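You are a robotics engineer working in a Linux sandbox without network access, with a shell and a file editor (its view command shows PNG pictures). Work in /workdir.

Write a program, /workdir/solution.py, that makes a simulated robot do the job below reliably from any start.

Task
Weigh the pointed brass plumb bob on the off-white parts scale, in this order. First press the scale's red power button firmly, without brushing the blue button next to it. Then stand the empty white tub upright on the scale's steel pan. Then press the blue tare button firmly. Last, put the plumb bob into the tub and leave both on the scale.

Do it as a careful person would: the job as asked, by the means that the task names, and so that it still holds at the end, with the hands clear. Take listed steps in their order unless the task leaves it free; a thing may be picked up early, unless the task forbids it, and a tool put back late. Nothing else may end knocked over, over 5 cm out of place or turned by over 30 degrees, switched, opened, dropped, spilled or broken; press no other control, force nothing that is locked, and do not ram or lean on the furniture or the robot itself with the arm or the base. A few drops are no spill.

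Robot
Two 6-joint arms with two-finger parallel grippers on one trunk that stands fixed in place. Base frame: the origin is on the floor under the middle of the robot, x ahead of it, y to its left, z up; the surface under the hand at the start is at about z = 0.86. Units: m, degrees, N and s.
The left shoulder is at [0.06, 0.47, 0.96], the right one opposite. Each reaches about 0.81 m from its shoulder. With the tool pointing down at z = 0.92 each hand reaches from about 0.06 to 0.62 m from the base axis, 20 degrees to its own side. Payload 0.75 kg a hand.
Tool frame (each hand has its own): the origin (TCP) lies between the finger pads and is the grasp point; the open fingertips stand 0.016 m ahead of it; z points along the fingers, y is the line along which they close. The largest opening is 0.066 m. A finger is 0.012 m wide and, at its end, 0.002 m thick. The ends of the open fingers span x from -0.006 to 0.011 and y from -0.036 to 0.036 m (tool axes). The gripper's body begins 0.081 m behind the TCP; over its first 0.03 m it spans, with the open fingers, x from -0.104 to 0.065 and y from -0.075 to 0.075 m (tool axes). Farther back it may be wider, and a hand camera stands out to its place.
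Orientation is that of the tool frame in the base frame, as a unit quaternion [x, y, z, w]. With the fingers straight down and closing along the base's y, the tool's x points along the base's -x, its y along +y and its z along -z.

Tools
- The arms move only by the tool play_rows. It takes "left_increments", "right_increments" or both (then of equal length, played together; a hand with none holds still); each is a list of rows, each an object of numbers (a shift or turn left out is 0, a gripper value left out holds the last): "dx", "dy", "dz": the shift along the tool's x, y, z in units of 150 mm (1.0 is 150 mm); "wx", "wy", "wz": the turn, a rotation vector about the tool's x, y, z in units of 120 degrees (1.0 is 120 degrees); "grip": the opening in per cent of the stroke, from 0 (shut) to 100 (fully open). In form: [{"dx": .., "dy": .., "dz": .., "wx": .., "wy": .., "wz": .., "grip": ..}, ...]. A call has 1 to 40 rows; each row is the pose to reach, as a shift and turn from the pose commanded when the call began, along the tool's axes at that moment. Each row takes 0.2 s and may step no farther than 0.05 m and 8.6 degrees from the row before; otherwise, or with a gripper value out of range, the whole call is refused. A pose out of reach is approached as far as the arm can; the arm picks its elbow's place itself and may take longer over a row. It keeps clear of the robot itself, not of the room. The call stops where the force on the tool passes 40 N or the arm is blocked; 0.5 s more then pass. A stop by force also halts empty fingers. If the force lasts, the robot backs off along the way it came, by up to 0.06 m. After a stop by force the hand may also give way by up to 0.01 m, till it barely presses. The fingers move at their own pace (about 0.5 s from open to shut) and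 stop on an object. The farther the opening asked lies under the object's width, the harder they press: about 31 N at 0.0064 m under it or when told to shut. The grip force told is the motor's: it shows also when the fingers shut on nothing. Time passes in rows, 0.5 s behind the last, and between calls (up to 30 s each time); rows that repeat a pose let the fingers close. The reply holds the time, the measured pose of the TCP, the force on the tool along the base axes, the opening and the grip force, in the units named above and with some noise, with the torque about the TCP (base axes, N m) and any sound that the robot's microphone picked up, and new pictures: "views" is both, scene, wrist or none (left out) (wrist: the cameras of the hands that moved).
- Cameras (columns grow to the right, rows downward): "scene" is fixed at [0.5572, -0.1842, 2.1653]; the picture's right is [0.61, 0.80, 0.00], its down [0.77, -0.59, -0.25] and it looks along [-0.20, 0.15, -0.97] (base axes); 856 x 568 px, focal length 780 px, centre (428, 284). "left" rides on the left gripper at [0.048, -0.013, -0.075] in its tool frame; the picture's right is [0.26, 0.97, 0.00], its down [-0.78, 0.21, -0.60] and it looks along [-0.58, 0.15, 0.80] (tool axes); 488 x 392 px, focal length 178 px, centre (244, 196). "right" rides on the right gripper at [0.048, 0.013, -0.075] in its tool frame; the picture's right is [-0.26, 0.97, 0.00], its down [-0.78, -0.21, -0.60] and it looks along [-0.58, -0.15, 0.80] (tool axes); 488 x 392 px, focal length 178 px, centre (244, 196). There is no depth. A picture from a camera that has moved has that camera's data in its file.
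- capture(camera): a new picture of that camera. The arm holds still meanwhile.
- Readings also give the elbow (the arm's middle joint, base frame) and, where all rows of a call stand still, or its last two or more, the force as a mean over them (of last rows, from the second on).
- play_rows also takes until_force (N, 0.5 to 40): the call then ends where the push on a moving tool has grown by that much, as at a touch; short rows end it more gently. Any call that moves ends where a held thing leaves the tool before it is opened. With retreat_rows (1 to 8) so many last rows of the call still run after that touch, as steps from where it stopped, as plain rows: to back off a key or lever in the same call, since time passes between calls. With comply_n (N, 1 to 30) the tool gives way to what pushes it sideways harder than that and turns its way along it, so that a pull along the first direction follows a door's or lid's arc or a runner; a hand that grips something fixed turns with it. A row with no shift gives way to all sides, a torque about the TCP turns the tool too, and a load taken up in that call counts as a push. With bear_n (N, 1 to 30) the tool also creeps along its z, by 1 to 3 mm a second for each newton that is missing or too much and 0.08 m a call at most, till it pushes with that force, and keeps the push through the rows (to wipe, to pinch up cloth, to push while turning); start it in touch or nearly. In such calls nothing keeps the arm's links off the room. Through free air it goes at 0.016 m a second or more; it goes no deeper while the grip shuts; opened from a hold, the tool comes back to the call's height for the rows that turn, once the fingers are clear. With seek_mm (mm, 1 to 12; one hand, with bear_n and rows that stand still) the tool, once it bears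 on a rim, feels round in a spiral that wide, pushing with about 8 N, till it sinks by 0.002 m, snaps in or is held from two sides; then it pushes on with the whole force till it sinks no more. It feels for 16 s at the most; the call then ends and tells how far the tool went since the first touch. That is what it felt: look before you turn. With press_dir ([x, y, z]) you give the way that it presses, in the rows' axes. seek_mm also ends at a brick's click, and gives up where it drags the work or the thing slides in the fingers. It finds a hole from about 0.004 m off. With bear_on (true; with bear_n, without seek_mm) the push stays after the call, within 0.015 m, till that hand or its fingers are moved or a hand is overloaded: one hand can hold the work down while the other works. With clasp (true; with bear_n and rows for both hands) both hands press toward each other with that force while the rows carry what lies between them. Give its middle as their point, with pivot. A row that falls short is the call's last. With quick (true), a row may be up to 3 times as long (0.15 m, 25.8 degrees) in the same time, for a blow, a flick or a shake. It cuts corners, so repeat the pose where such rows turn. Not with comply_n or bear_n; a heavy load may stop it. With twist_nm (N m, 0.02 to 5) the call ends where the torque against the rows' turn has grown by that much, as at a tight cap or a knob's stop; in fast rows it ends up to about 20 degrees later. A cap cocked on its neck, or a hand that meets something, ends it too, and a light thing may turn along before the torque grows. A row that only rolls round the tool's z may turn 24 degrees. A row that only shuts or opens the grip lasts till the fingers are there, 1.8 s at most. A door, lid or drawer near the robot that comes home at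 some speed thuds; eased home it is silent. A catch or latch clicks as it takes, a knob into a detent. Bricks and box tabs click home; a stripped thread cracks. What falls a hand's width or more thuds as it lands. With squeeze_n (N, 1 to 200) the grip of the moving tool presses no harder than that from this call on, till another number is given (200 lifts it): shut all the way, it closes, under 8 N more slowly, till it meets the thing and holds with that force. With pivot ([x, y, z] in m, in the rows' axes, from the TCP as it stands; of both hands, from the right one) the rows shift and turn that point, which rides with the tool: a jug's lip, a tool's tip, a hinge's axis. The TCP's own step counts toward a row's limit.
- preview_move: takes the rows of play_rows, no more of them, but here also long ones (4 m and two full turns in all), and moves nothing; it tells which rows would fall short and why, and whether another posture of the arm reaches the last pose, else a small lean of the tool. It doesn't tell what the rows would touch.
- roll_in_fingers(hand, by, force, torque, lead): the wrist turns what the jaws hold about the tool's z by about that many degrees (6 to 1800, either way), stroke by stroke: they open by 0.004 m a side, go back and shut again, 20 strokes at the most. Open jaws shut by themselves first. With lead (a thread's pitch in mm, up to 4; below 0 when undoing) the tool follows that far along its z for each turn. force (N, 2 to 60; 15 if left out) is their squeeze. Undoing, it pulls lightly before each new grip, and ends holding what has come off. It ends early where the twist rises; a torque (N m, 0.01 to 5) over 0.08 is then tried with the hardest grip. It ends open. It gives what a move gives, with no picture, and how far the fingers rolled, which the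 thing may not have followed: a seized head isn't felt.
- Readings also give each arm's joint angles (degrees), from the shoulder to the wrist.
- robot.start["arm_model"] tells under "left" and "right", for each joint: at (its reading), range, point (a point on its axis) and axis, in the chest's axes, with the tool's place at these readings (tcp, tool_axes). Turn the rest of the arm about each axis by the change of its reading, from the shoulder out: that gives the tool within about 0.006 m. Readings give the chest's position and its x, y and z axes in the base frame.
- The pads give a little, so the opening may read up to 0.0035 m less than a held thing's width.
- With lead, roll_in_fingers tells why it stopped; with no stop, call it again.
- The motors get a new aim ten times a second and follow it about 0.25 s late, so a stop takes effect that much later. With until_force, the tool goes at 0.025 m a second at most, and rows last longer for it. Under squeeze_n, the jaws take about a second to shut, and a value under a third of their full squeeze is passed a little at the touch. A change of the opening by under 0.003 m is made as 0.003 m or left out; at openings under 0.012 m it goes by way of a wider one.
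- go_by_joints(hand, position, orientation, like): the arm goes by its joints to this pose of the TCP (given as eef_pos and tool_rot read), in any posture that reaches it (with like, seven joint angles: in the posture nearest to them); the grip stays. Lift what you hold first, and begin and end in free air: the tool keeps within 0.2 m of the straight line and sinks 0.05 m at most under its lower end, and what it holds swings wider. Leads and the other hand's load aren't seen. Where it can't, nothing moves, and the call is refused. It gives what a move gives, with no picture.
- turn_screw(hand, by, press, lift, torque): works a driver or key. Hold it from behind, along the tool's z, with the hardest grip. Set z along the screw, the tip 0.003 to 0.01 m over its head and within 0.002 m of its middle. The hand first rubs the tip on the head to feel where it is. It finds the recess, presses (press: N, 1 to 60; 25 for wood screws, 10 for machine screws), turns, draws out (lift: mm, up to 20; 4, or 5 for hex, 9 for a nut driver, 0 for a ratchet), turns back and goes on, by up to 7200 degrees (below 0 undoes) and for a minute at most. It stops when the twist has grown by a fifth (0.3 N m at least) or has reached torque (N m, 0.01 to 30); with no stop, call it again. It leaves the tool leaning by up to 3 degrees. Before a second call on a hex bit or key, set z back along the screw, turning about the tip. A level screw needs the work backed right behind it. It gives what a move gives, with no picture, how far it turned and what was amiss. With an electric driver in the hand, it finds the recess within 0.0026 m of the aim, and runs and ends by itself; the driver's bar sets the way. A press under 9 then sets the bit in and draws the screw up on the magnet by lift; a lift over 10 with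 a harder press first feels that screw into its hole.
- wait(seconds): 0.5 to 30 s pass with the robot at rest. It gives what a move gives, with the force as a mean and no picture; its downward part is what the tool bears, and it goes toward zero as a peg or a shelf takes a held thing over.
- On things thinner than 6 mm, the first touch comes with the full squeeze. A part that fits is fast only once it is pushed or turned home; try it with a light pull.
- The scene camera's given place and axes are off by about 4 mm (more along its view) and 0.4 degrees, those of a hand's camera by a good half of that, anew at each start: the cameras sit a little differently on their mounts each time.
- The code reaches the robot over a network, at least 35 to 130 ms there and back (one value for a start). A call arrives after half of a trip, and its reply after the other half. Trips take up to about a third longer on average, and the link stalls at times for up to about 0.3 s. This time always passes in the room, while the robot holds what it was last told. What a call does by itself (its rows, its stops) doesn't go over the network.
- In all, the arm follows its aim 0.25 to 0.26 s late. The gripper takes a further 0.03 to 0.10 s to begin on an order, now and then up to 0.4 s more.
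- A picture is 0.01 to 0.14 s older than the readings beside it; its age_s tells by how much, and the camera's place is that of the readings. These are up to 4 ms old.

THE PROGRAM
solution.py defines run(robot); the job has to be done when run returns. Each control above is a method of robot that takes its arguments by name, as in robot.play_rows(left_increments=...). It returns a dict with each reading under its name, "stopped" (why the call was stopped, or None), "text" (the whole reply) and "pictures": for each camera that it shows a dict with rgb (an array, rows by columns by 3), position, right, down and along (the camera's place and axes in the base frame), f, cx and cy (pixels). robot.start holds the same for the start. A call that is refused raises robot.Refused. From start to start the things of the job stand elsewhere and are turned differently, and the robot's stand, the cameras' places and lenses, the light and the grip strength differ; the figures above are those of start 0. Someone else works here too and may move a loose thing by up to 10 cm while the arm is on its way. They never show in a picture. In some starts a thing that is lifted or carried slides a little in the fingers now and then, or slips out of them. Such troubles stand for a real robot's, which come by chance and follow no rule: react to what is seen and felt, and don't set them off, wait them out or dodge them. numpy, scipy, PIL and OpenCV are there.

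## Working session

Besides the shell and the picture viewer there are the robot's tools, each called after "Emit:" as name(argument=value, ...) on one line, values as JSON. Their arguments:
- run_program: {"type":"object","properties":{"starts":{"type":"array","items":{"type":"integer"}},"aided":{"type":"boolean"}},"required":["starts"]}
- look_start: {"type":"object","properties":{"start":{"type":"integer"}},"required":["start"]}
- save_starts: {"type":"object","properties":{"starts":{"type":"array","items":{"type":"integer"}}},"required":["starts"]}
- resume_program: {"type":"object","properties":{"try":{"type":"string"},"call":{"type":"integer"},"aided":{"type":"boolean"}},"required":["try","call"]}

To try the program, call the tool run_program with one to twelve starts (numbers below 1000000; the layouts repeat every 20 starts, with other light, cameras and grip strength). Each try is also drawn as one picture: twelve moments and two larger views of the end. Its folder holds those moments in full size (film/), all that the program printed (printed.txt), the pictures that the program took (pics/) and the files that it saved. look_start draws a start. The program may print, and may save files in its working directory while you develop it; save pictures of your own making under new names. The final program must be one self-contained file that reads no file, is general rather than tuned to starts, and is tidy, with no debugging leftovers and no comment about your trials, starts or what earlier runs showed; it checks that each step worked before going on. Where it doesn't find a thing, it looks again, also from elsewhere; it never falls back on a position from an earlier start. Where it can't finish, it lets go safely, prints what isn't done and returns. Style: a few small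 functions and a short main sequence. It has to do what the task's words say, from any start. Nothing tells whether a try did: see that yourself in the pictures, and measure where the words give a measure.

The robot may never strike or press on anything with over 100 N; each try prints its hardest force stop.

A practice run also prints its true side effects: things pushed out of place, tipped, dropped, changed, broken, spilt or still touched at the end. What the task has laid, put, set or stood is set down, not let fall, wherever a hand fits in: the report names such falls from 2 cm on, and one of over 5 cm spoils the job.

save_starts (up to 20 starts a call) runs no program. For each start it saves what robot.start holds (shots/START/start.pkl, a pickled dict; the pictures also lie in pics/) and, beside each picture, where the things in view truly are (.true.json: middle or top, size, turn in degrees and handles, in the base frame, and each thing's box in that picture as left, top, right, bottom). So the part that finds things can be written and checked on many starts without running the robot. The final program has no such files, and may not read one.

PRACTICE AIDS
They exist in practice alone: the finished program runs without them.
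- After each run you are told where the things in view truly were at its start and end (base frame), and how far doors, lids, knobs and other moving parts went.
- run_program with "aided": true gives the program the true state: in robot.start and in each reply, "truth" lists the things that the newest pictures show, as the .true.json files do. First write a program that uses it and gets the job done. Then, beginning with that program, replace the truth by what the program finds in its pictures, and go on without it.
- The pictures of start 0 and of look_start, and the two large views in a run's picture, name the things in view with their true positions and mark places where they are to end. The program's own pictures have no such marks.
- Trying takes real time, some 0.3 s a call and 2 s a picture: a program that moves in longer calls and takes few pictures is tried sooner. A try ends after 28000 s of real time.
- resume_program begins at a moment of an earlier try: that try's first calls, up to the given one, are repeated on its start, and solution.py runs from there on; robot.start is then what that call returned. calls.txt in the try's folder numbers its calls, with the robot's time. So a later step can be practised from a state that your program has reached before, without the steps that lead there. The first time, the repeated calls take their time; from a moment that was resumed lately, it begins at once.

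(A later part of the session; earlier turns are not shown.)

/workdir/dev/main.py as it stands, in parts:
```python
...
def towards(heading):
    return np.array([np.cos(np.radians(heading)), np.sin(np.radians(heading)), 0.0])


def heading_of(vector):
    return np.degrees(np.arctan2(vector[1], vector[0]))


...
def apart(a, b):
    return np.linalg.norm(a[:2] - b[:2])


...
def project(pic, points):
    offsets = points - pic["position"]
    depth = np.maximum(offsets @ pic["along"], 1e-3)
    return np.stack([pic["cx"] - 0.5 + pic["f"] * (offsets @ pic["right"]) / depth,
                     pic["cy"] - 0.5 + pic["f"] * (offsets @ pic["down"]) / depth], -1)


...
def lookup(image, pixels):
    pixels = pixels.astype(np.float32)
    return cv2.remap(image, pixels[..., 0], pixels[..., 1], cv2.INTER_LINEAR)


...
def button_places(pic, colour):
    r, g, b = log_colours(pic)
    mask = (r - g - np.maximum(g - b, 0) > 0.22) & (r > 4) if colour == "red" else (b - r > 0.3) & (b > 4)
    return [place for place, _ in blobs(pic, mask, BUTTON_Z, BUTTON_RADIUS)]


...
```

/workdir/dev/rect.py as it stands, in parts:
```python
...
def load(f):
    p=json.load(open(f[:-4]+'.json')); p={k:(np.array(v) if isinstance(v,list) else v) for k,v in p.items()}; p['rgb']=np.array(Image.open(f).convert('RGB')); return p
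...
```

```bash
cd /workdir && wc dev/main.py && cat dev/main.py
```

```text
  632  3385 27431 dev/main.py
"""Weigh the plumb bob: switch the scale on, stand the tub on its pan, tare, put the bob in.

The scene camera finds the things and reads the display; the hand cameras guide each approach.
Units are metres and degrees. A pose is [x, y, z, yaw, tilt about x, tilt about y].
"""
from collections import namedtuple
from itertools import product

import cv2
import numpy as np
from scipy.optimize import least_squares
from scipy.spatial.transform import Rotation as Rot

UP = np.array([0.0, 0.0, 1.0])
TABLE = 0.86
PANEL_Z, BUTTON_Z, PAN_Z = TABLE + 0.045, TABLE + 0.049, TABLE + 0.064
LEVELS = (TABLE, PANEL_Z, PAN_Z)
BENCH = np.array([[0.15, -0.6], [0.7, 0.6]])
LOOKOUTS = np.array(list(product((0.32, 0.46), (-0.4, -0.2, 0.0, 0.2, 0.4), (PANEL_Z,))))
BUTTON_RADIUS, BUTTON_GAP = 0.0075, 0.043
TUB_HALF, TUB_CORNER, TUB_HEIGHT, TUB_FLOOR = 0.0582, 0.0135, 0.06, 0.003
BOB_RADIUS, BOB_BARREL, BOB_HEIGHT = 0.015, 0.018, 0.05
TUB_SLACK = np.array([0.012, 0.012, 0.006, 4, 3, 3])

STROKE, WRIST_BACK, WRIST_REACH, MOST_LEAN = 0.066, 0.2, 0.585, 58
TIP = np.array([0.003, 0.0, 0.016])
TRAVEL_Z = TABLE + 0.22
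HAND_OUTLINE = np.array([(x, y * k, z) for k in (-1, -0.5, 0, 0.5, 1) for xs, y, z in (
    ((-0.006, 0.006), 0.027, 0.016), ((-0.012, 0.012), 0.038, -0.01), ((-0.029, 0.029), 0.051, -0.044),
    ((-0.029, 0.029), 0.077, -0.073), ((0.064,), 0.03, -0.072), ((-0.118, -0.065), 0.03, -0.095)) for x in xs])

STEPS = ("switch the scale on", "stand the tub on the pan", "tare the scale", "put the bob into the tub")
ROUNDS = 16

Box = namedtuple("Box", "top yaw half")
Scale = namedtuple("Scale", "red blue body pan digits")
Bob = namedtuple("Bob", "pose lying")
Grasp = namedtuple("Grasp", "point heading lean")
rng = np.random.default_rng(0)


class Trouble(Exception):
    """A step went wrong; the hands withdraw and the bench is looked at afresh."""


# Geometry

def towards(heading):
    return np.array([np.cos(np.radians(heading)), np.sin(np.radians(heading)), 0.0])


def heading_of(vector):
    return np.degrees(np.arctan2(vector[1], vector[0]))


def nearest_turn(angle, wanted, period):
    return wanted + (angle - wanted + period / 2) % period - period / 2


def apart(a, b):
    return np.linalg.norm(a[:2] - b[:2])


def tilt_of(pose):
    return Rot.from_rotvec(pose[..., 4:] @ np.eye(3)[:2], degrees=True)


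def tool_rot(heading, lean):
    """Fingers down, leaning towards the heading and closing across it."""
    return Rot.from_euler("ZY", [heading, 180 - lean], degrees=True)


def beside(box, points):
    """How far the points lie outside the box's footprint (negative inside)."""
    axes = np.array([towards(box.yaw), towards(box.yaw + 90)])
    return (abs((points - box.top) @ axes.T) - box.half).max(-1)


def tub_box(tub):
    return Box(tub[:3], tub[3], TUB_HALF)


def level_below(z):
    return min(LEVELS, key=lambda level: abs(z - level))


# Pictures

def project(pic, points):
    offsets = points - pic["position"]
    depth = np.maximum(offsets @ pic["along"], 1e-3)
    return np.stack([pic["cx"] - 0.5 + pic["f"] * (offsets @ pic["right"]) / depth,
                     pic["cy"] - 0.5 + pic["f"] * (offsets @ pic["down"]) / depth], -1)


def on_level(pic, pixel, z):
    u, v = (pixel + 0.5 - [pic["cx"], pic["cy"]]) / pic["f"]
    ray = pic["along"] + u * pic["right"] + v * pic["down"]
    return pic["position"] + ray * (z - pic["position"][2]) / min(ray[2], -1e-3)


def pixels_across(pic, place, length):
    return pic["f"] * length / max((place - pic["position"]) @ pic["along"], 1e-3)


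def lookup(image, pixels):
    pixels = pixels.astype(np.float32)
    return cv2.remap(image, pixels[..., 0], pixels[..., 1], cv2.INTER_LINEAR)


def log_colours(pic):
    return cv2.split(np.log(cv2.GaussianBlur(pic["rgb"].astype(np.float32), (0, 0), 0.7) + 8))


def blobs(pic, mask, z, radius):
    """Patches of the mask that could be a thing of this radius on the bench, as (place, pixels)."""
    count, labels, stats, centres = cv2.connectedComponentsWithStats(mask.astype(np.uint8))
    for i in 1 + np.flatnonzero(stats[1:count, cv2.CC_STAT_AREA] > 12):
        place = on_level(pic, centres[i], z)
        fill = stats[i, cv2.CC_STAT_AREA] / (np.pi * pixels_across(pic, place, radius) ** 2)
        if 0.35 < fill < 3.5 and np.all((BENCH[0] < place[:2]) & (place[:2] < BENCH[1])):
            yield place, np.argwhere(labels == i)[:, ::-1]


# Finding the scale

def button_places(pic, colour):
    r, g, b = log_colours(pic)
    mask = (r - g - np.maximum(g - b, 0) > 0.22) & (r > 4) if colour == "red" else (b - r > 0.3) & (b > 4)
    return [place for place, _ in blobs(pic, mask, BUTTON_Z, BUTTON_RADIUS)]


def shown_digits(pic, middle, yaw):
    """Number of digits on the display, told by the width of the text: 0 when off, None when unreadable."""
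    across, along = np.mgrid[-6:7, -52:53][..., None] / 1000
    shade = lookup(log_colours(pic)[0], project(pic, middle + across * towards(yaw) + along * towards(yaw + 90)))
    ink = np.percentile(shade[:, 25:-25], 85) - np.percentile(shade, 20, axis=0)
    dark = np.flatnonzero(ink > max(0.35 * ink.max(), 0.1))
    frame_width = np.ptp(dark) if len(dark) else 0
    if not 76 < frame_width < 96:
        return None
    text = dark[abs(dark - (dark[0] + dark[-1]) / 2) < 0.42 * frame_width]
    return max(1, round((86 * np.ptp(text) / frame_width - 19) / 14)) if len(text) > 5 else 0


def find_scale(pic):
    """The scale, placed by its two buttons, if its display can be read."""
    for red, blue in product(button_places(pic, "red"), button_places(pic, "blue")):
        yaw = heading_of(red - blue) - 90
        display, body, pan = (red + ahead * towards(yaw) + left * towards(yaw + 90) + (z - BUTTON_Z) * UP
                              for ahead, left, z in ((-0.008, 0.079, PANEL_Z), (0.1, 0.035, PANEL_Z), (0.135, 0.035, PAN_Z)))
        digits = shown_digits(pic, display, yaw) if abs(apart(red, blue) / BUTTON_GAP - 1) < 0.2 else None
        if digits is not None:
            return Scale(red, blue, Box(body, yaw, (0.14, 0.11)), Box(pan, yaw, (0.095, 0.1)), digits)
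    return None


# Finding the tub

def rim_points(poses):
    straight = TUB_HALF - TUB_CORNER
    quarter = np.r_[TUB_HALF + 1j * straight * np.linspace(-1, 1, 10),
                    straight * (1 + 1j) + TUB_CORNER * np.exp(1j * np.radians([30, 60]))]
    ring = np.concatenate([quarter * 1j ** k for k in range(4)])
    turns = (tilt_of(poses) * Rot.from_rotvec(poses[:, 3:4] * UP, degrees=True)).as_matrix()
    return poses[:, None, :3] + np.c_[ring.real, ring.imag, 0 * ring.real] @ turns.transpose(0, 2, 1)


def paleness(pic):
    r, g, b = log_colours(pic)
    return (np.clip((0.32 - abs(r - b)) / 0.1, 0, 1) * (g > 4.2)).astype(np.float32)


def from_afar(pic):
    return pic["position"][2] > TABLE + 0.6


def pale_lines(pic):
    """For eight directions, how much each pixel looks like a rim: a bright line, or the top of a darker wall."""
    _, g, b = log_colours(pic)
    grey, pale = (g + b) / 2, paleness(pic)
    grid = np.dstack(np.meshgrid(np.arange(grey.shape[1]), np.arange(grey.shape[0])))
    downward = (grid - [pic["cx"], pic["cy"]]) / pic["f"] * pic["along"][2] - [pic["right"][2], pic["down"][2]]
    maps = []
    for angle in np.arange(8) * 22.5:
        along, across = towards(angle)[:2], towards(angle + 90)[:2]
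        line = sum(lookup(grey, grid + k * along) for k in (-3, -1.5, 0, 1.5, 3)) / 5
        ridge = 0
        for width in (2,) if from_afar(pic) else (2, 4, 6):
            sides = np.maximum(lookup(line, grid + width * across), lookup(line, grid - width * across))
            ridge = np.maximum(ridge, line - sides)
        wall = np.sign(downward @ across)[..., None] * across
        step = np.maximum(line - lookup(line, grid + 2 * wall), 0) * lookup(pale, grid + 3 * wall)
        maps.append(pale * np.maximum(ridge / (ridge + 0.025), 0.8 * step / (step + 0.04)))
    return maps


def fit_rim(pic, poses):
    """Narrow a cloud of rim poses down, coarse to fine; returns the best and how well it matches."""
    lines, pale = pale_lines(pic), paleness(pic)
    _, g, b = log_colours(pic)
    unhidden = ((g > np.percentile(g, 90) - 1.15) & (g - b < 0.55)).astype(np.float32)
    for coarse in np.repeat([8, 6, 4, 3, 2, 1.5, 1, 0.5], 2):
        blur = coarse * (0.35 if from_afar(pic) else 0.7)
        kernel = np.ones((2 * int(blur) + 1,) * 2)
        stack = np.vstack([cv2.GaussianBlur(cv2.dilate(line, kernel), (0, 0), blur) for line in lines])
        pixels = project(pic, rim_points(poses))
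        run_x, run_y = np.moveaxis(np.roll(pixels, -1, 1) - np.roll(pixels, 1, 1), -1, 0)
        way = np.round(np.arctan2(run_y, run_x) * 8 / np.pi) % 8
        seen = lookup(unhidden, pixels)
        hits = seen * lookup(stack, pixels + way[..., None] * [0, len(pale)]) + 0.25 * (1 - seen)
        inside = 0.25 * pixels.mean(1, keepdims=True) + 0.75 * pixels[:, ::3]
        match = hits.mean(1) - 0.5 * lookup(unhidden * (1 - pale), inside).mean(1)
        order = np.argsort(0.0005 * (poses[:, 4:] ** 2).sum(1) - match)[:150]
        best = poses[order]
        spread = TUB_SLACK * coarse * 0.03 * rng.uniform(0.2, 1.5, (2500, 1))
        poses = np.r_[best, rng.choice(best, 2500) + rng.normal(size=spread.shape) * spread]
    return best[0], match[order[0]]


def find_tub(pic, scale, expected_level):
    """The tub standing on the pan or on the table; it must match better where it is not expected."""
    pale = cv2.blur(paleness(pic), (41, 41) if from_afar(pic) else (25, 25))
    fits = [(None, 0)]
    for level, area in ((PAN_Z, scale.pan.top[:2] + [[-0.09], [0.09]]), (TABLE, BENCH)):
        rim_z = level + TUB_HEIGHT
        poses = rng.uniform([*area[0], rim_z, 0, 0, 0], [*area[1], rim_z, 90, 0, 0], (100000, 6))
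        likely = lookup(pale, project(pic, poses[:, :3]).reshape(100, -1, 2)).ravel() > 0.4
        likely &= (beside(scale.body, poses[:, :3]) > 0.03) == (level == TABLE)
        if likely.any():
            tub, match = fit_rim(pic, rng.choice(poses[likely], 20000))
            needed = 0.53 if level == expected_level else 0.68
            fits.append((np.r_[on_level(pic, project(pic, tub[:3]), rim_z), tub[3], 0, 0], match - needed))
    return max(fits, key=lambda fit: fit[1])[0]


def refind_tub(pic, expected, needed=0.45):
    tub, match = fit_rim(pic, expected + rng.normal(size=(8000, 6)) * TUB_SLACK)
    return tub if match > needed and abs(tub[2] - expected[2]) < 0.025 and np.hypot(*tub[4:]) < 12 else None


# Finding the bob

def bob_points(pose, lying):
    """Outline points of the bob, whose pose is that of the middle of its barrel."""
    ring = np.array([towards(angle) for angle in range(0, 360, 15)]) * BOB_RADIUS
    body = np.vstack([ring - UP * BOB_BARREL / 2, ring + UP * BOB_BARREL / 2, UP * (BOB_HEIGHT - BOB_BARREL / 2)])
    turn = tilt_of(pose) * Rot.from_euler("ZY", [pose[3], 90 * lying], degrees=True)
    return pose[:3] + turn.apply(body)


def fit_bob(pic, brass, patch, guess, lying):
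    """Fit the bob's silhouette to a patch; returns a merit (edge contrast less misfit) and the bob."""
    ways = np.array([towards(angle)[:2] for angle in range(0, 360, 18)]).T
    extent = (patch @ ways).max(0) + 0.3
    tolerance = 0.5 + 0.02 * pixels_across(pic, guess[:3], BOB_RADIUS)

    def misfit(pose):
        outline = (project(pic, bob_points(pose, lying)) @ ways).max(0)
        return np.r_[(outline - extent) / tolerance, (pose - guess)[2:] / [0.003, 1000, 3, 3]]

    fit = least_squares(misfit, guess, x_scale=[0.01, 0.01, 0.01, 30, 10, 10], loss="soft_l1", max_nfev=15)
    corners = project(pic, bob_points(fit.x, lying))
    edge = corners[(corners @ ways).argmax(0)]
    inner, outer = lookup(brass, np.array([edge - 2 * ways.T, edge + 2 * ways.T]))
    contrast = min(np.percentile(inner - outer, 35), 0.5)
    return contrast - 0.02 * fit.cost - 0.05 * lying, Bob(fit.x, lying)


def best_bob(pic, possible):
    """The best fitting bob, standing or lying, among the places for which possible(place, level) holds."""
    r, g, b = log_colours(pic)
    brass = (g - b) * (r > g)
    fits = [(0, None)]
    for limit, level in product((0.35, 0.45, 0.55, 0.65), LEVELS):
        mask = cv2.morphologyEx((brass > limit).astype(np.uint8), cv2.MORPH_OPEN, np.ones((3, 3)))
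        for place, patch in blobs(pic, mask, level + 0.02, BOB_RADIUS):
            if possible(place, level):
                for lying, yaw in ((False, 0), (True, 0), (True, 120), (True, 240)):
                    z = level + (BOB_RADIUS if lying else BOB_BARREL / 2)
                    fits.append(fit_bob(pic, brass, patch, np.r_[place[:2], z, yaw, 0, 0], lying))
    return max(fits, key=lambda fit: fit[0])[1]


def find_bob(pic, scale):
    def supported(place, level):
        off_body, off_pan = beside(scale.body, place), beside(scale.pan, place)
        return {TABLE: off_body > -0.015, PANEL_Z: off_body < -0.015 and off_pan > 0, PAN_Z: off_pan < 0}[level]

    return best_bob(pic, supported)


# Moving

class Arm:
    """One arm, steered by its fingertips."""

    def __init__(self, robot, side):
        self.robot, self.side = robot, side
        start = robot.start
        self.shoulder = start["chest position"] + np.array(start["arm_model"][side]["point"][1])
        self.outward = np.sign(self.shoulder[1])
        self.parked = False
        self.taken_from = None
        self.note(start)

    def note(self, reply):
        self.rot = Rot.from_quat(reply[self.side + "_tool_rot"])
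        self.tip = reply[self.side + "_eef_pos"] + self.rot.apply(TIP)
        self.width = reply[self.side + "_width"]

    def play(self, rows, **options):
        self.parked = False
        reply = self.robot.play_rows(**{self.side + "_increments": rows}, **options)
        self.note(reply)
        if reply["stopped"]:
            raise Trouble(reply["stopped"])
        return reply

    def lean_for(self, point, heading, least=0):
        """The smallest lean with which the fingertips reach the point."""
        for lean in range(least, MOST_LEAN):
            wrist = point - tool_rot(heading, lean).apply(TIP + WRIST_BACK * UP)
            if np.linalg.norm(wrist - self.shoulder) < WRIST_REACH:
                return lean
        return MOST_LEAN

    def go(self, point, heading, lean, opening=None, step=0.03, within=np.inf):
        """Move straight to the point, correcting until the soft joints have settled within this distance."""
        rot = tool_rot(heading, self.lean_for(point, heading, lean))
        grip = {} if opening is None else {"grip": 100 * opening / STROKE}
        for _ in range(6):
            shift = self.rot.inv().apply(point - rot.apply(TIP) - self.tip) + TIP
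            turn = (self.rot.inv() * rot).as_rotvec(degrees=True)
            count = int(max(np.linalg.norm(shift) / step, np.linalg.norm(turn) / 7)) + 1
            rows = np.linspace(0, np.r_[shift / 0.15, turn / 120], count + 1)[1:].tolist()
            self.play([dict(zip(("dx", "dy", "dz", "wx", "wy", "wz"), row), **grip) for row in rows])
            if np.linalg.norm(point - self.tip) < within:
                break

    def settle(self, point, heading, lean, within=0.003):
        """Move slowly and exactly to the point."""
        self.go(point, heading, lean, step=0.015, within=within)
        if np.linalg.norm(point - self.tip) > within + 0.006:
            raise Trouble(f"the {self.side} hand does not get where it should")

    def rise(self, z):
        """Go straight up to this height, keeping the hand's heading and lean."""
        if self.tip[2] < z - 0.01:
            heading = heading_of(self.rot.apply([0, 1, 0])) - 90
            lean = round(np.degrees(np.arcsin(self.rot.apply(UP) @ towards(heading))))
            self.go(np.r_[self.tip[:2], z], heading, lean, step=0.02, within=0.015)

    def bear(self, force, rows=12):
        """Sink straight down until the hand presses with this force."""
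        return self.play([{}] * rows, bear_n=force, press_dir=self.rot.inv().apply(-UP).tolist())

    def look(self):
        return self.robot.capture(camera=self.side)["pictures"][self.side]

    def ready(self, opening=None):
        self.go(np.array([0.32, self.shoulder[1], TRAVEL_Z]), 0, 0, opening, step=0.04)

    def park(self):
        """Put back whatever is still held, then leave the scene camera's view."""
        if self.parked:
            return
        if self.taken_from and self.width > 0.001:
            self.rise(PAN_Z + TUB_HEIGHT + 0.035)
            self.lower(self.taken_from)
            self.release()
        self.taken_from = None
        self.rise(TRAVEL_Z - 0.03)
        self.ready()
        self.go(np.array([0.25, self.shoulder[1] + 0.19 * self.outward, TRAVEL_Z]), 45 * self.outward, 0, step=0.04)
        self.parked = True

    def take(self, grasp, widths, squeeze):
        self.settle(*grasp)
        self.play([{"grip": 0}], squeeze_n=squeeze)
        self.taken_from = grasp._replace(point=self.tip)
        if not widths[0] < self.width < widths[1]:
            self.release()
            raise Trouble("the fingers did not get a proper hold")

    def lower(self, grasp):
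        """Bring the load over its place and sink until it stands; returns how far too high it stands."""
        point, heading, lean = grasp
        self.go(np.r_[point[:2], max(self.tip[2], point[2] + 0.035)], heading, lean, step=0.02, within=0.008)
        self.go(point + 0.017 * UP, heading, lean, step=0.015, within=0.005)
        for _ in range(3):
            before = self.tip[2]
            self.bear(2)
            if before - self.tip[2] < 0.002:
                break
        return self.tip[2] - point[2]

    def release(self):
        opening = np.clip(self.width + 0.011, 0.026, STROKE)
        self.taken_from = None
        self.play([{"grip": 100 * opening / STROKE}])


def close_in(arm, name, pose, grasp_for, refind, distances):
    """Approach along the fingers, correcting by the hand camera until two looks agree."""
    allowed = 0.05
    for distance in distances + distances[-1:] * 2:
        point, heading, lean = grasp_for(pose)
        if arm.lean_for(point, heading) == MOST_LEAN:
            raise Trouble(f"the {name} is out of reach")
        arm.go(point - distance * tool_rot(heading, lean).apply(UP), heading, lean, within=0.01)
        seen = refind(arm.look(), pose)
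        if seen is None or apart(seen, pose) > allowed:
            raise Trouble(f"the {name} is not where it was seen")
        if distance == distances[-1] and apart(seen, pose) < 0.005:
            return seen
        pose, allowed = seen, 0.018
    raise Trouble(f"the looks at the {name} do not agree")


def nearest_arm(arms, place):
    return min(arms, key=lambda arm: apart(arm.shoulder, place))


def views(arms, likely):
    """Pictures of the bench: from the scene camera, then from a hand over the likely place and over all others."""
    for _ in range(2):
        yield arms[0].robot.capture(camera="scene")["pictures"]["scene"]
    for place in [likely, *rng.permutation(LOOKOUTS)]:
        arm = nearest_arm(arms, place)
        if arm.parked:
            park(arms)
            arm.ready(STROKE)
        heading = heading_of(place - arm.shoulder)
        lean = arm.lean_for(place + 0.05 * UP, heading, 5)
        arm.go(place - 0.19 * tool_rot(heading, lean).apply(UP), heading, lean, step=0.04)
        yield arm.look()


def search(arms, likely, find):
    found = next((thing for thing in map(find, views(arms, likely)) if thing is not None), None)
    park(arms)
    return found


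def park(arms):
    for arm in arms:
        arm.park()


# The steps

def press(arm, place, colour):
    """Press a button with the shut fingertips; returns where the hand found it and whether it clicked."""
    heading = heading_of(place - arm.shoulder)
    lean = arm.lean_for(place + 0.02 * UP, heading, 12)

    def refind(pic, guess):
        return min(button_places(pic, colour), key=lambda seen: apart(seen, guess), default=None)

    arm.ready(0)
    button = close_in(arm, colour + " button", place, lambda point: Grasp(point, heading, lean), refind,
                      [0.11, 0.06, 0.035])
    arm.settle(button + 0.018 * UP, heading, lean)
    return button, any("click" in str(arm.bear(force, 15).get("heard")) for force in (12, 25))


def wall_grasp(arm, tub, heading, lean):
    """Grasp of the tub's outer side wall, with the fingers' plane nearest to the heading."""
    heading = nearest_turn(tub[3], heading, 90)
    pinch = tub[:3] + tilt_of(tub).apply(TUB_HALF * towards(heading + 90 * arm.outward) - 0.012 * UP)
    point = pinch + 0.012 * tool_rot(heading, lean).apply(UP)
    return Grasp(point, heading, arm.lean_for(point, heading, lean))


def inside_grasp(arm, tub, lean):
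    """Where the fingertips end when the bob stands in the tub, the hand square to its walls."""
    heading = nearest_turn(tub[3], heading_of(tub[:3] - arm.shoulder), 90)
    point = tub[:3] + tilt_of(tub).apply((TUB_FLOOR + 0.005 - TUB_HEIGHT) * UP)
    lean = arm.lean_for(point, heading, lean)
    return Grasp(point + 0.018 * np.sin(np.radians(lean)) * towards(heading), heading, lean)


def tub_goal(arm, other, pan):
    """Grasp for standing the tub in the middle of the pan, turned so that both arms reach it well."""
    def grasps(turn):
        tub = np.r_[pan.top + TUB_HEIGHT * UP, pan.yaw - turn * arm.outward, 0, 0]
        return wall_grasp(arm, tub, -turn * arm.outward, 10), inside_grasp(other, tub, 10)

    turn = min(range(0, 45, 5), key=lambda turn: grasps(turn)[0].lean + 2 * grasps(turn)[1].lean + 0.3 * turn)
    return grasps(turn)[0]


def move_tub(arm, other, tub, pan):
    goal = tub_goal(arm, other, pan)
    heading = nearest_turn(tub[3], heading_of(tub[:3] - arm.shoulder) + 10 * arm.outward, 90)

    def grasp_for(pose):
        return wall_grasp(arm, pose, heading, goal.lean)

    arm.ready(0.042)
    seen = close_in(arm, "tub", tub, grasp_for, refind_tub, [0.14, 0.08, 0.045])
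    arm.take(grasp_for(seen), (0.001, 0.008), 20)
    goal.point[2] = arm.tip[2] + PAN_Z - level_below(tub[2] - TUB_HEIGHT)
    arm.rise(goal.point[2] + 0.04)
    arm.lower(goal)
    arm.release()


def barrel_grasp(pose, heading, lean):
    return Grasp(pose[:3] + 0.007 * tool_rot(heading, lean).apply(UP) + 0.003 * UP, heading, lean)


def clearest_way(arm, bob, boxes, least_lean):
    """Heading and lean for taking the bob that keep the hand away from the scale and the tub."""
    radial = heading_of(bob.pose[:3] - arm.shoulder)
    headings = [nearest_turn(bob.pose[3], radial, 180)] if bob.lying else radial + np.arange(-60, 61, 10)
    ways = [(heading, arm.lean_for(bob.pose[:3], heading, least_lean + extra))
            for heading, extra in product(headings, (0, 8, 16))]

    def cost(way):
        hand = barrel_grasp(bob.pose, *way).point + tool_rot(*way).apply(HAND_OUTLINE - TIP)
        gaps = [np.maximum(beside(box, hand), hand[:, 2] - box.top[2]).min() for box in boxes]
        return 5000 * sum(max(0.015 - gap, 0) for gap in gaps) + way[1] + 0.1 * abs(way[0])

    return min(ways, key=cost)


def move_bob(arm, bob, tub, scale):
    heading, lean = clearest_way(arm, bob, (scale.body, scale.pan, tub_box(tub)), inside_grasp(arm, tub, 10).lean)

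    def grasp_for(pose):
        if bob.lying:
            return barrel_grasp(pose - [0, 0, 0.006, 0, 0, 0], nearest_turn(pose[3], heading, 180), lean)
        return barrel_grasp(pose, heading, lean)

    def refind(pic, pose):
        seen = best_bob(pic, lambda place, level: apart(place, pose) < 0.06)
        return seen.pose if seen and seen.lying == bob.lying else None

    def hover_for(pose):
        inside = inside_grasp(arm, pose, lean)
        return inside._replace(point=inside.point + (TUB_HEIGHT + 0.015) * UP)

    arm.ready(0.05)
    seen = close_in(arm, "bob", bob.pose, grasp_for, refind, [0.13, 0.06, 0.025])
    arm.take(grasp_for(seen), (0.025, 0.033), 200)
    standing_z = arm.tip[2] - level_below(seen[2] - 0.012) + PAN_Z + TUB_FLOOR
    arm.rise(tub[2] + 0.04)
    tub = close_in(arm, "tub", tub, hover_for, lambda pic, pose: refind_tub(pic, pose, 0.35), [0.03, 0.03])
    goal = inside_grasp(arm, tub, lean)
    goal.point[2] = standing_z
    if arm.lower(goal) > 0.015:
        raise Trouble("the hand met something before the bob stood in the tub")
    arm.release()


class Job:
    """What has been done so far; each advance looks at the bench and does the first step still open."""

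    def __init__(self, robot):
        self.left, self.right = self.arms = Arm(robot, "left"), Arm(robot, "right")
        self.open_step = 0
        self.tare_clicked = False
        self.placings = 0
        self.red_at_hand = None
        self.scale = None

    def find(self, name, likely, finder):
        thing = search(self.arms, likely, finder)
        if thing is None:
            raise Trouble(f"the {name} is nowhere to be seen")
        return thing

    def advance(self):
        likely = self.scale.red if self.scale else LOOKOUTS.mean(0)
        scale = self.scale = self.find("scale", likely, find_scale)
        if scale.digits == 0:
            return self.switch_on()
        self.open_step = max(self.open_step, 1)
        level = PAN_Z if self.tare_clicked or scale.digits > 1 else TABLE
        tub = self.find("tub", scale.pan.top + 0.03 * UP, lambda pic: find_tub(pic, scale, level))
        leeway = 0.045 if self.tare_clicked else min(0.015 + 0.01 * self.placings, 0.045)
        if apart(tub, scale.pan.top) > leeway:
            return self.stand_tub(tub)
        if not self.tare_clicked or (self.open_step == 2 and scale.digits != 1):
            return self.tare()
        return self.load_bob(tub)

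    def switch_on(self):
        self.open_step, self.tare_clicked = 0, False
        self.red_at_hand, _ = press(self.right, self.scale.red, "red")

    def stand_tub(self, tub):
        self.open_step, self.tare_clicked = 1, False
        pan = self.scale.pan
        if tub[1] > pan.top[1] + 0.1:
            move_tub(self.left, self.right, tub, pan)
        else:
            if self.red_at_hand is not None and apart(self.red_at_hand, self.scale.red) < 0.045:
                pan = pan._replace(top=pan.top + self.red_at_hand - self.scale.red)
            move_tub(self.right, self.left, tub, pan)
        self.placings += 1

    def tare(self):
        self.open_step = 2
        _, self.tare_clicked = press(self.right, self.scale.blue, "blue")

    def load_bob(self, tub):
        self.open_step = 3
        bob = search(self.arms, tub[:3] - 0.03 * UP, lambda pic: find_bob(pic, self.scale))
        if bob and beside(tub_box(tub), bob.pose[:3]) > 0:
            move_bob(nearest_arm(self.arms, bob.pose), bob, tub, self.scale)
        elif self.scale.digits >= 3:
            self.open_step = len(STEPS)
        else:
            raise Trouble("the bob is neither on the bench nor weighing on the scale")


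def run(robot):
    job = Job(robot)
    for rounds_left in range(ROUNDS, -1, -1):
        try:
            park(job.arms)
            if rounds_left:
                job.advance()
        except (Trouble, robot.Refused) as trouble:
            print(f"Looking again: {trouble}")
        if job.open_step == len(STEPS):
            print("Done: the bob is in the tub on the tared scale.")
            return
    print("Not done: " + "; ".join(STEPS[job.open_step:]) + ".")
```

```bash
cd /workdir && cat dev/wrap.py; cat dev/test_lcd2.py; cat dev/summ.py; cat dev/rect.py; cat dev/mont.py; ls runs; grep -n "def shown_digits" -A32 dev/main_v1.py
```

```text
# ---- development logging (not part of the final program)
import sys as _sys, traceback as _tb
np.set_printoptions(precision=4, suppress=True, linewidth=200)
_log = None
def _p(*a): print(*a, file=_log, flush=True)
def _wrap(name, show):
    f = globals()[name]
    def g(*a, **k):
        r = f(*a, **k); _p(" ", name, show(a, r)); return r
    globals()[name] = g
_wrap("fit_rim", lambda a, r: f"{r[0]} {r[1]:.2f}")
_wrap("best_bob", lambda a, r: r)
_wrap("find_scale", lambda a, r: r and f"red {r.red} pan {r.pan.top} yaw {r.pan.yaw:.1f} digits {r.digits}")
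_wrap("tub_goal", lambda a, r: r)
_wrap("clearest_way", lambda a, r: r)
_wrap("button_places", lambda a, r: f"{a[1]} {r}")
_play = Arm.play
_n = [0]
def _pl(self, rows, **k):
    try:
        r = _play(self, rows, **k)
    except Exception as e:
        _p("EXC", self.side, self.tip, self.width, repr(e)[:300]); raise
    fr = _sys._getframe(1); who = []
    while fr and len(who) < 3: who.append(fr.f_code.co_name); fr = fr.f_back
    aim = _sys._getframe(1).f_locals.get("point")
    _p(f"{r['time']:.1f}", self.side[0], "<".join(who), len(rows), self.tip, "" if aim is None else f"err {((self.tip - aim) * 1000).round(1)}", "w", self.width, "F", r[self.side + "_force"], r.get("heard") or "")
    return r
Arm.play = _pl
_run = run
def run(robot):
    global _log
    _log = open("out.txt", "w")
    try: _run(robot)
    except Exception: print(_tb.format_exc()); raise
import sys,glob,pickle,collections; sys.path.insert(0,'dev')
import main as M
from rect import load
D=lambda p:(lambda s:'N' if s is None else str(s.digits))(M.find_scale(p))
for d in sorted(glob.glob('runs/00[56]*')): print(d[9:],''.join(D(r['pic']) for r in pickle.load(open(d+'/log.pkl','rb')) if r['tag'] in('scene_start','scene_power','scene_tub','scene_tare','scene_end')),end='  ')
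print()
for d in sorted(glob.glob('runs/010*')): print(d[9:],''.join(D(load(f)) for f in sorted(glob.glob(d+'/pics/*scene.png'))[1:14]),end='  ')
print()
for d in ('runs/010_start41','runs/010_start48'): print(d,''.join(D(load(f)) for f in sorted(glob.glob(d+'/pics/*left.png'))[:50]))
for c in ('left','right','scene'): print(c,collections.Counter(D(load(f)) for f in glob.glob(f'shots/*/pics/000_{c}.png')))
import sys,glob,re
for d in sorted(sum([glob.glob(f'runs/{a}_*') for a in sys.argv[1:]],[]),key=lambda d:(d[:8],int(d.split('start')[1]))):
    L=open(d+'/out.txt').read().splitlines()
    rims=[l.split()[-1] for i,l in enumerate(L) if 'fit_rim' in l and 'close_in' in L[i-1]]
    scn=[l.split()[-1] for i,l in enumerate(L) if 'fit_rim' in l and 'close_in' not in L[i-1]]
    dig=''.join(l.split()[-1][0] for l in L if 'find_scale' in l)
    print(d[5:],'dig',dig,'hand',*[r[2:] for r in rims],'| scene',*[r[2:] for r in scn],'|',open(d+'/printed.txt').read().replace('\n',' ').replace('Looking again:','LA:')[:400].replace('Done: the bob is in the tub on the tared scale.','DONE'))
import json, numpy as np, cv2
from PIL import Image
def load(f):
    p=json.load(open(f[:-4]+'.json')); p={k:(np.array(v) if isinstance(v,list) else v) for k,v in p.items()}; p['rgb']=np.array(Image.open(f).convert('RGB')); return p
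def proj(p,P):
    d=np.asarray(P)-p['position']; z=d@p['along']
    return np.stack([p['cx']+p['f']*(d@p['right'])/z,p['cy']+p['f']*(d@p['down'])/z],-1)
def top(p,x0,x1,y0,y1,z,res):
    X,Y=np.meshgrid(np.arange(x1,x0,-res),np.arange(y1,y0,-res),indexing='ij')
    uv=proj(p,np.stack([X,Y,X*0+z],-1)).astype(np.float32)-0.5
    return cv2.remap(p['rgb'],uv[...,0],uv[...,1],cv2.INTER_CUBIC)
import sys, glob
from PIL import Image, ImageDraw
def mont(files,out,cols=3,scale=1.0):
    ims=[Image.open(f).convert('RGB') for f in files]
    w=int(488*scale);h=int(392*scale)
    W=Image.new('RGB',(w*cols,h*((len(ims)+cols-1)//cols)))
    for i,(im,f) in enumerate(zip(ims,files)):
        k=min(w/im.width,h/im.height); im=im.resize((int(im.width*k),int(im.height*k)),Image.LANCZOS)
        ImageDraw.Draw(im).text((3,3),f.split('/')[-1],fill=(255,0,255))
        W.paste(im,((i%cols)*w,(i//cols)*h))
    W.save(out)
if __name__=='__main__':
    mont(sys.argv[3:],'/workdir/pics/v.png',int(sys.argv[1]),float(sys.argv[2]))
002_start0
003_start0
004_start1
005_start16
006_start0
006_start10
006_start13
006_start14
006_start2
006_start3
006_start4
006_start5
006_start6
006_start7
006_start8
006_start9
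007_start2
009_start42
010_start40
010_start41
010_start43
010_start44
010_start45
010_start46
010_start47
010_start48
010_start49
010_start50
010_start53
010_start56
131:def shown_digits(pic, middle, yaw):
132-    """Number of digits on the display (0 when it is off), told by where the centred text ends."""
133-    across, along = np.mgrid[-7:8, -34:35][..., None] / 1000
134-    shade = lookup(log_colours(pic)[0], project(pic, middle + across * towards(yaw) + along * towards(yaw + 90)))
135-    ink = (np.percentile(shade, 90) - shade).mean(0)
136-    if ink.max() < 0.15:
137-        return 0
138-    half_width = 34 - np.argmax(ink > 0.4 * ink.max())
139-    return max(1, round((half_width - 8) / 7))
140-
141-
142-def find_scale(pic):
143-    pairs = list(product(button_places(pic, "red"), button_places(pic, "blue")))
144-    misfits = [abs(apart(*pair) / BUTTON_GAP - 1) for pair in pairs]
145-    if min(misfits, default=1) > 0.2:
146-        return None
147-    red, blue = pairs[np.argmin(misfits)]
148-    yaw = heading_of(red - blue) - 90
149-
150-    def place(ahead, left, z):
151-        return red + ahead * towards(yaw) + left * towards(yaw + 90) + (z - red[2]) * UP
152-
153-    return Scale(red, blue, Box(place(0.1, 0.035, PANEL_Z), yaw, (0.14, 0.11)),
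154-                 Box(place(0.135, 0.035, PAN_Z), yaw, (0.095, 0.1)),
155-                 shown_digits(pic, place(-0.008, 0.079, PANEL_Z), yaw))
156-
157-
158-# Finding the tub
159-
160-def rim_points(poses):
161-    straight = TUB_HALF - TUB_CORNER
162-    quarter = np.r_[TUB_HALF + 1j * straight * np.linspace(-1, 1, 10),
163-                    straight * (1 + 1j) + TUB_CORNER * np.exp(1j * np.radians([30, 60]))]
```

```bash
cd /workdir && cat > dev/lcdvis.py <<'E'
import sys,glob,pickle; sys.path.insert(0,'dev')
import numpy as np, cv2
import main as M
from rect import load
from itertools import product
def strip(pic):
    for red,blue in product(M.button_places(pic,'red'),M.button_places(pic,'blue')):
        if abs(M.apart(red,blue)/M.BUTTON_GAP-1)<0.2:
            yaw=M.heading_of(red-blue)-90
            mid=red-0.008*M.towards(yaw)+0.079*M.towards(yaw+90)+(M.PANEL_Z-M.BUTTON_Z)*M.UP
            across,along=np.mgrid[-22:23,-56:57][...,None]/1000
            px=M.project(pic,mid-across*M.towards(yaw)-along*M.towards(yaw+90))
            return M.lookup(pic['rgb'],px)
    return np.zeros((45,113,3),np.uint8)
if __name__=='__main__':
    rows=[]
    for d in sorted(glob.glob('runs/00[56]*'))[:8]:
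        rows.append(np.hstack([strip(r['pic']) for r in pickle.load(open(d+'/log.pkl','rb')) if r['tag'] in('scene_start','scene_power','scene_tub','scene_tare','scene_end')]))
    fs=sorted(glob.glob('shots/*/pics/000_right.png'))+sorted(glob.glob('shots/*/pics/000_left.png'))
    s=[x for x in (strip(load(f)) for f in fs) if x.any()]
    print(len(s))
    for i in range(0,20,5): rows.append(np.hstack(s[i:i+5]))
    cv2.imwrite('pics/v.png',cv2.resize(np.vstack(rows),None,fx=2,fy=2,interpolation=cv2.INTER_CUBIC)[...,::-1])
E
python3 dev/lcdvis.py
```

```text
129Traceback (most recent call last):
  File "/workdir/dev/lcdvis.py", line 23, in <module>
    cv2.imwrite('pics/v.png',cv2.resize(np.vstack(rows),None,fx=2,fy=2,interpolation=cv2.INTER_CUBIC)[...,::-1])
                                        ~~~~~~~~~^^^^^^
    return _nx.concatenate(arrs, 0, dtype=dtype, casting=casting)
           ~~~~~~~~~~~~~~~^^^^^^^^^^^^^^^^^^^^^^^^^^^^^^^^^^^^^^^
ValueError: all the input array dimensions except for the concatenation axis must match exactly, but along dimension 1, the array at index 0 has size 565 and the array at index 1 has size 452
```

View /workdir/pics/v.png

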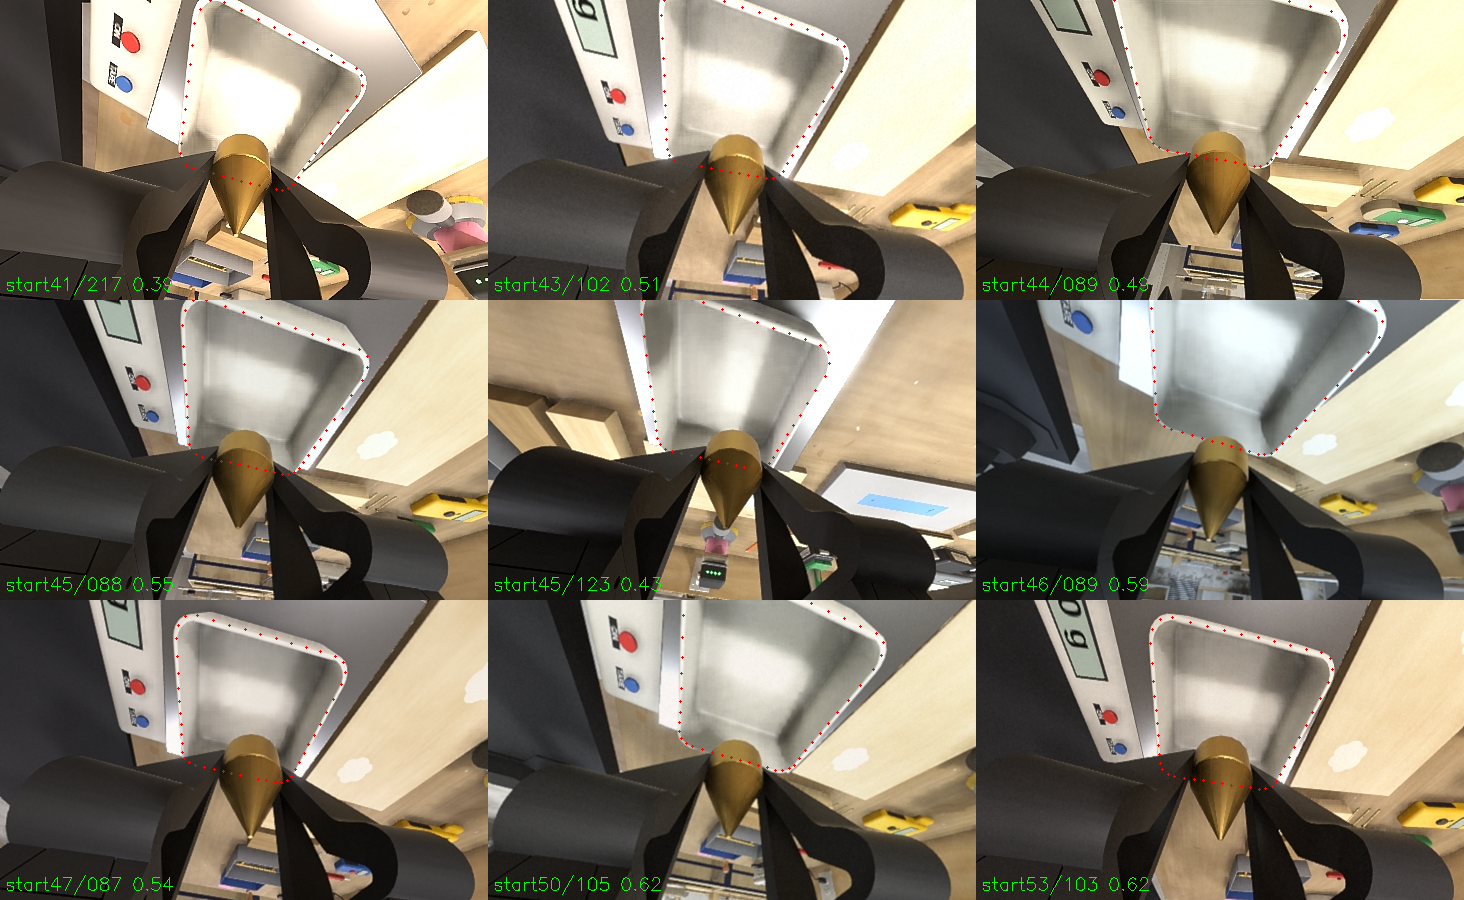

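```bash
cd /workdir && python3 - <<'E'
s=open('dev/lcdvis.py').read()
s=s.replace("    cv2.imwrite","    rows=[np.pad(r,((0,0),(0,565-r.shape[1]),(0,0))) for r in rows]\n    cv2.imwrite")
open('dev/lcdvis.py','w').write(s)
E
python3 dev/lcdvis.py
```

```text
129
```

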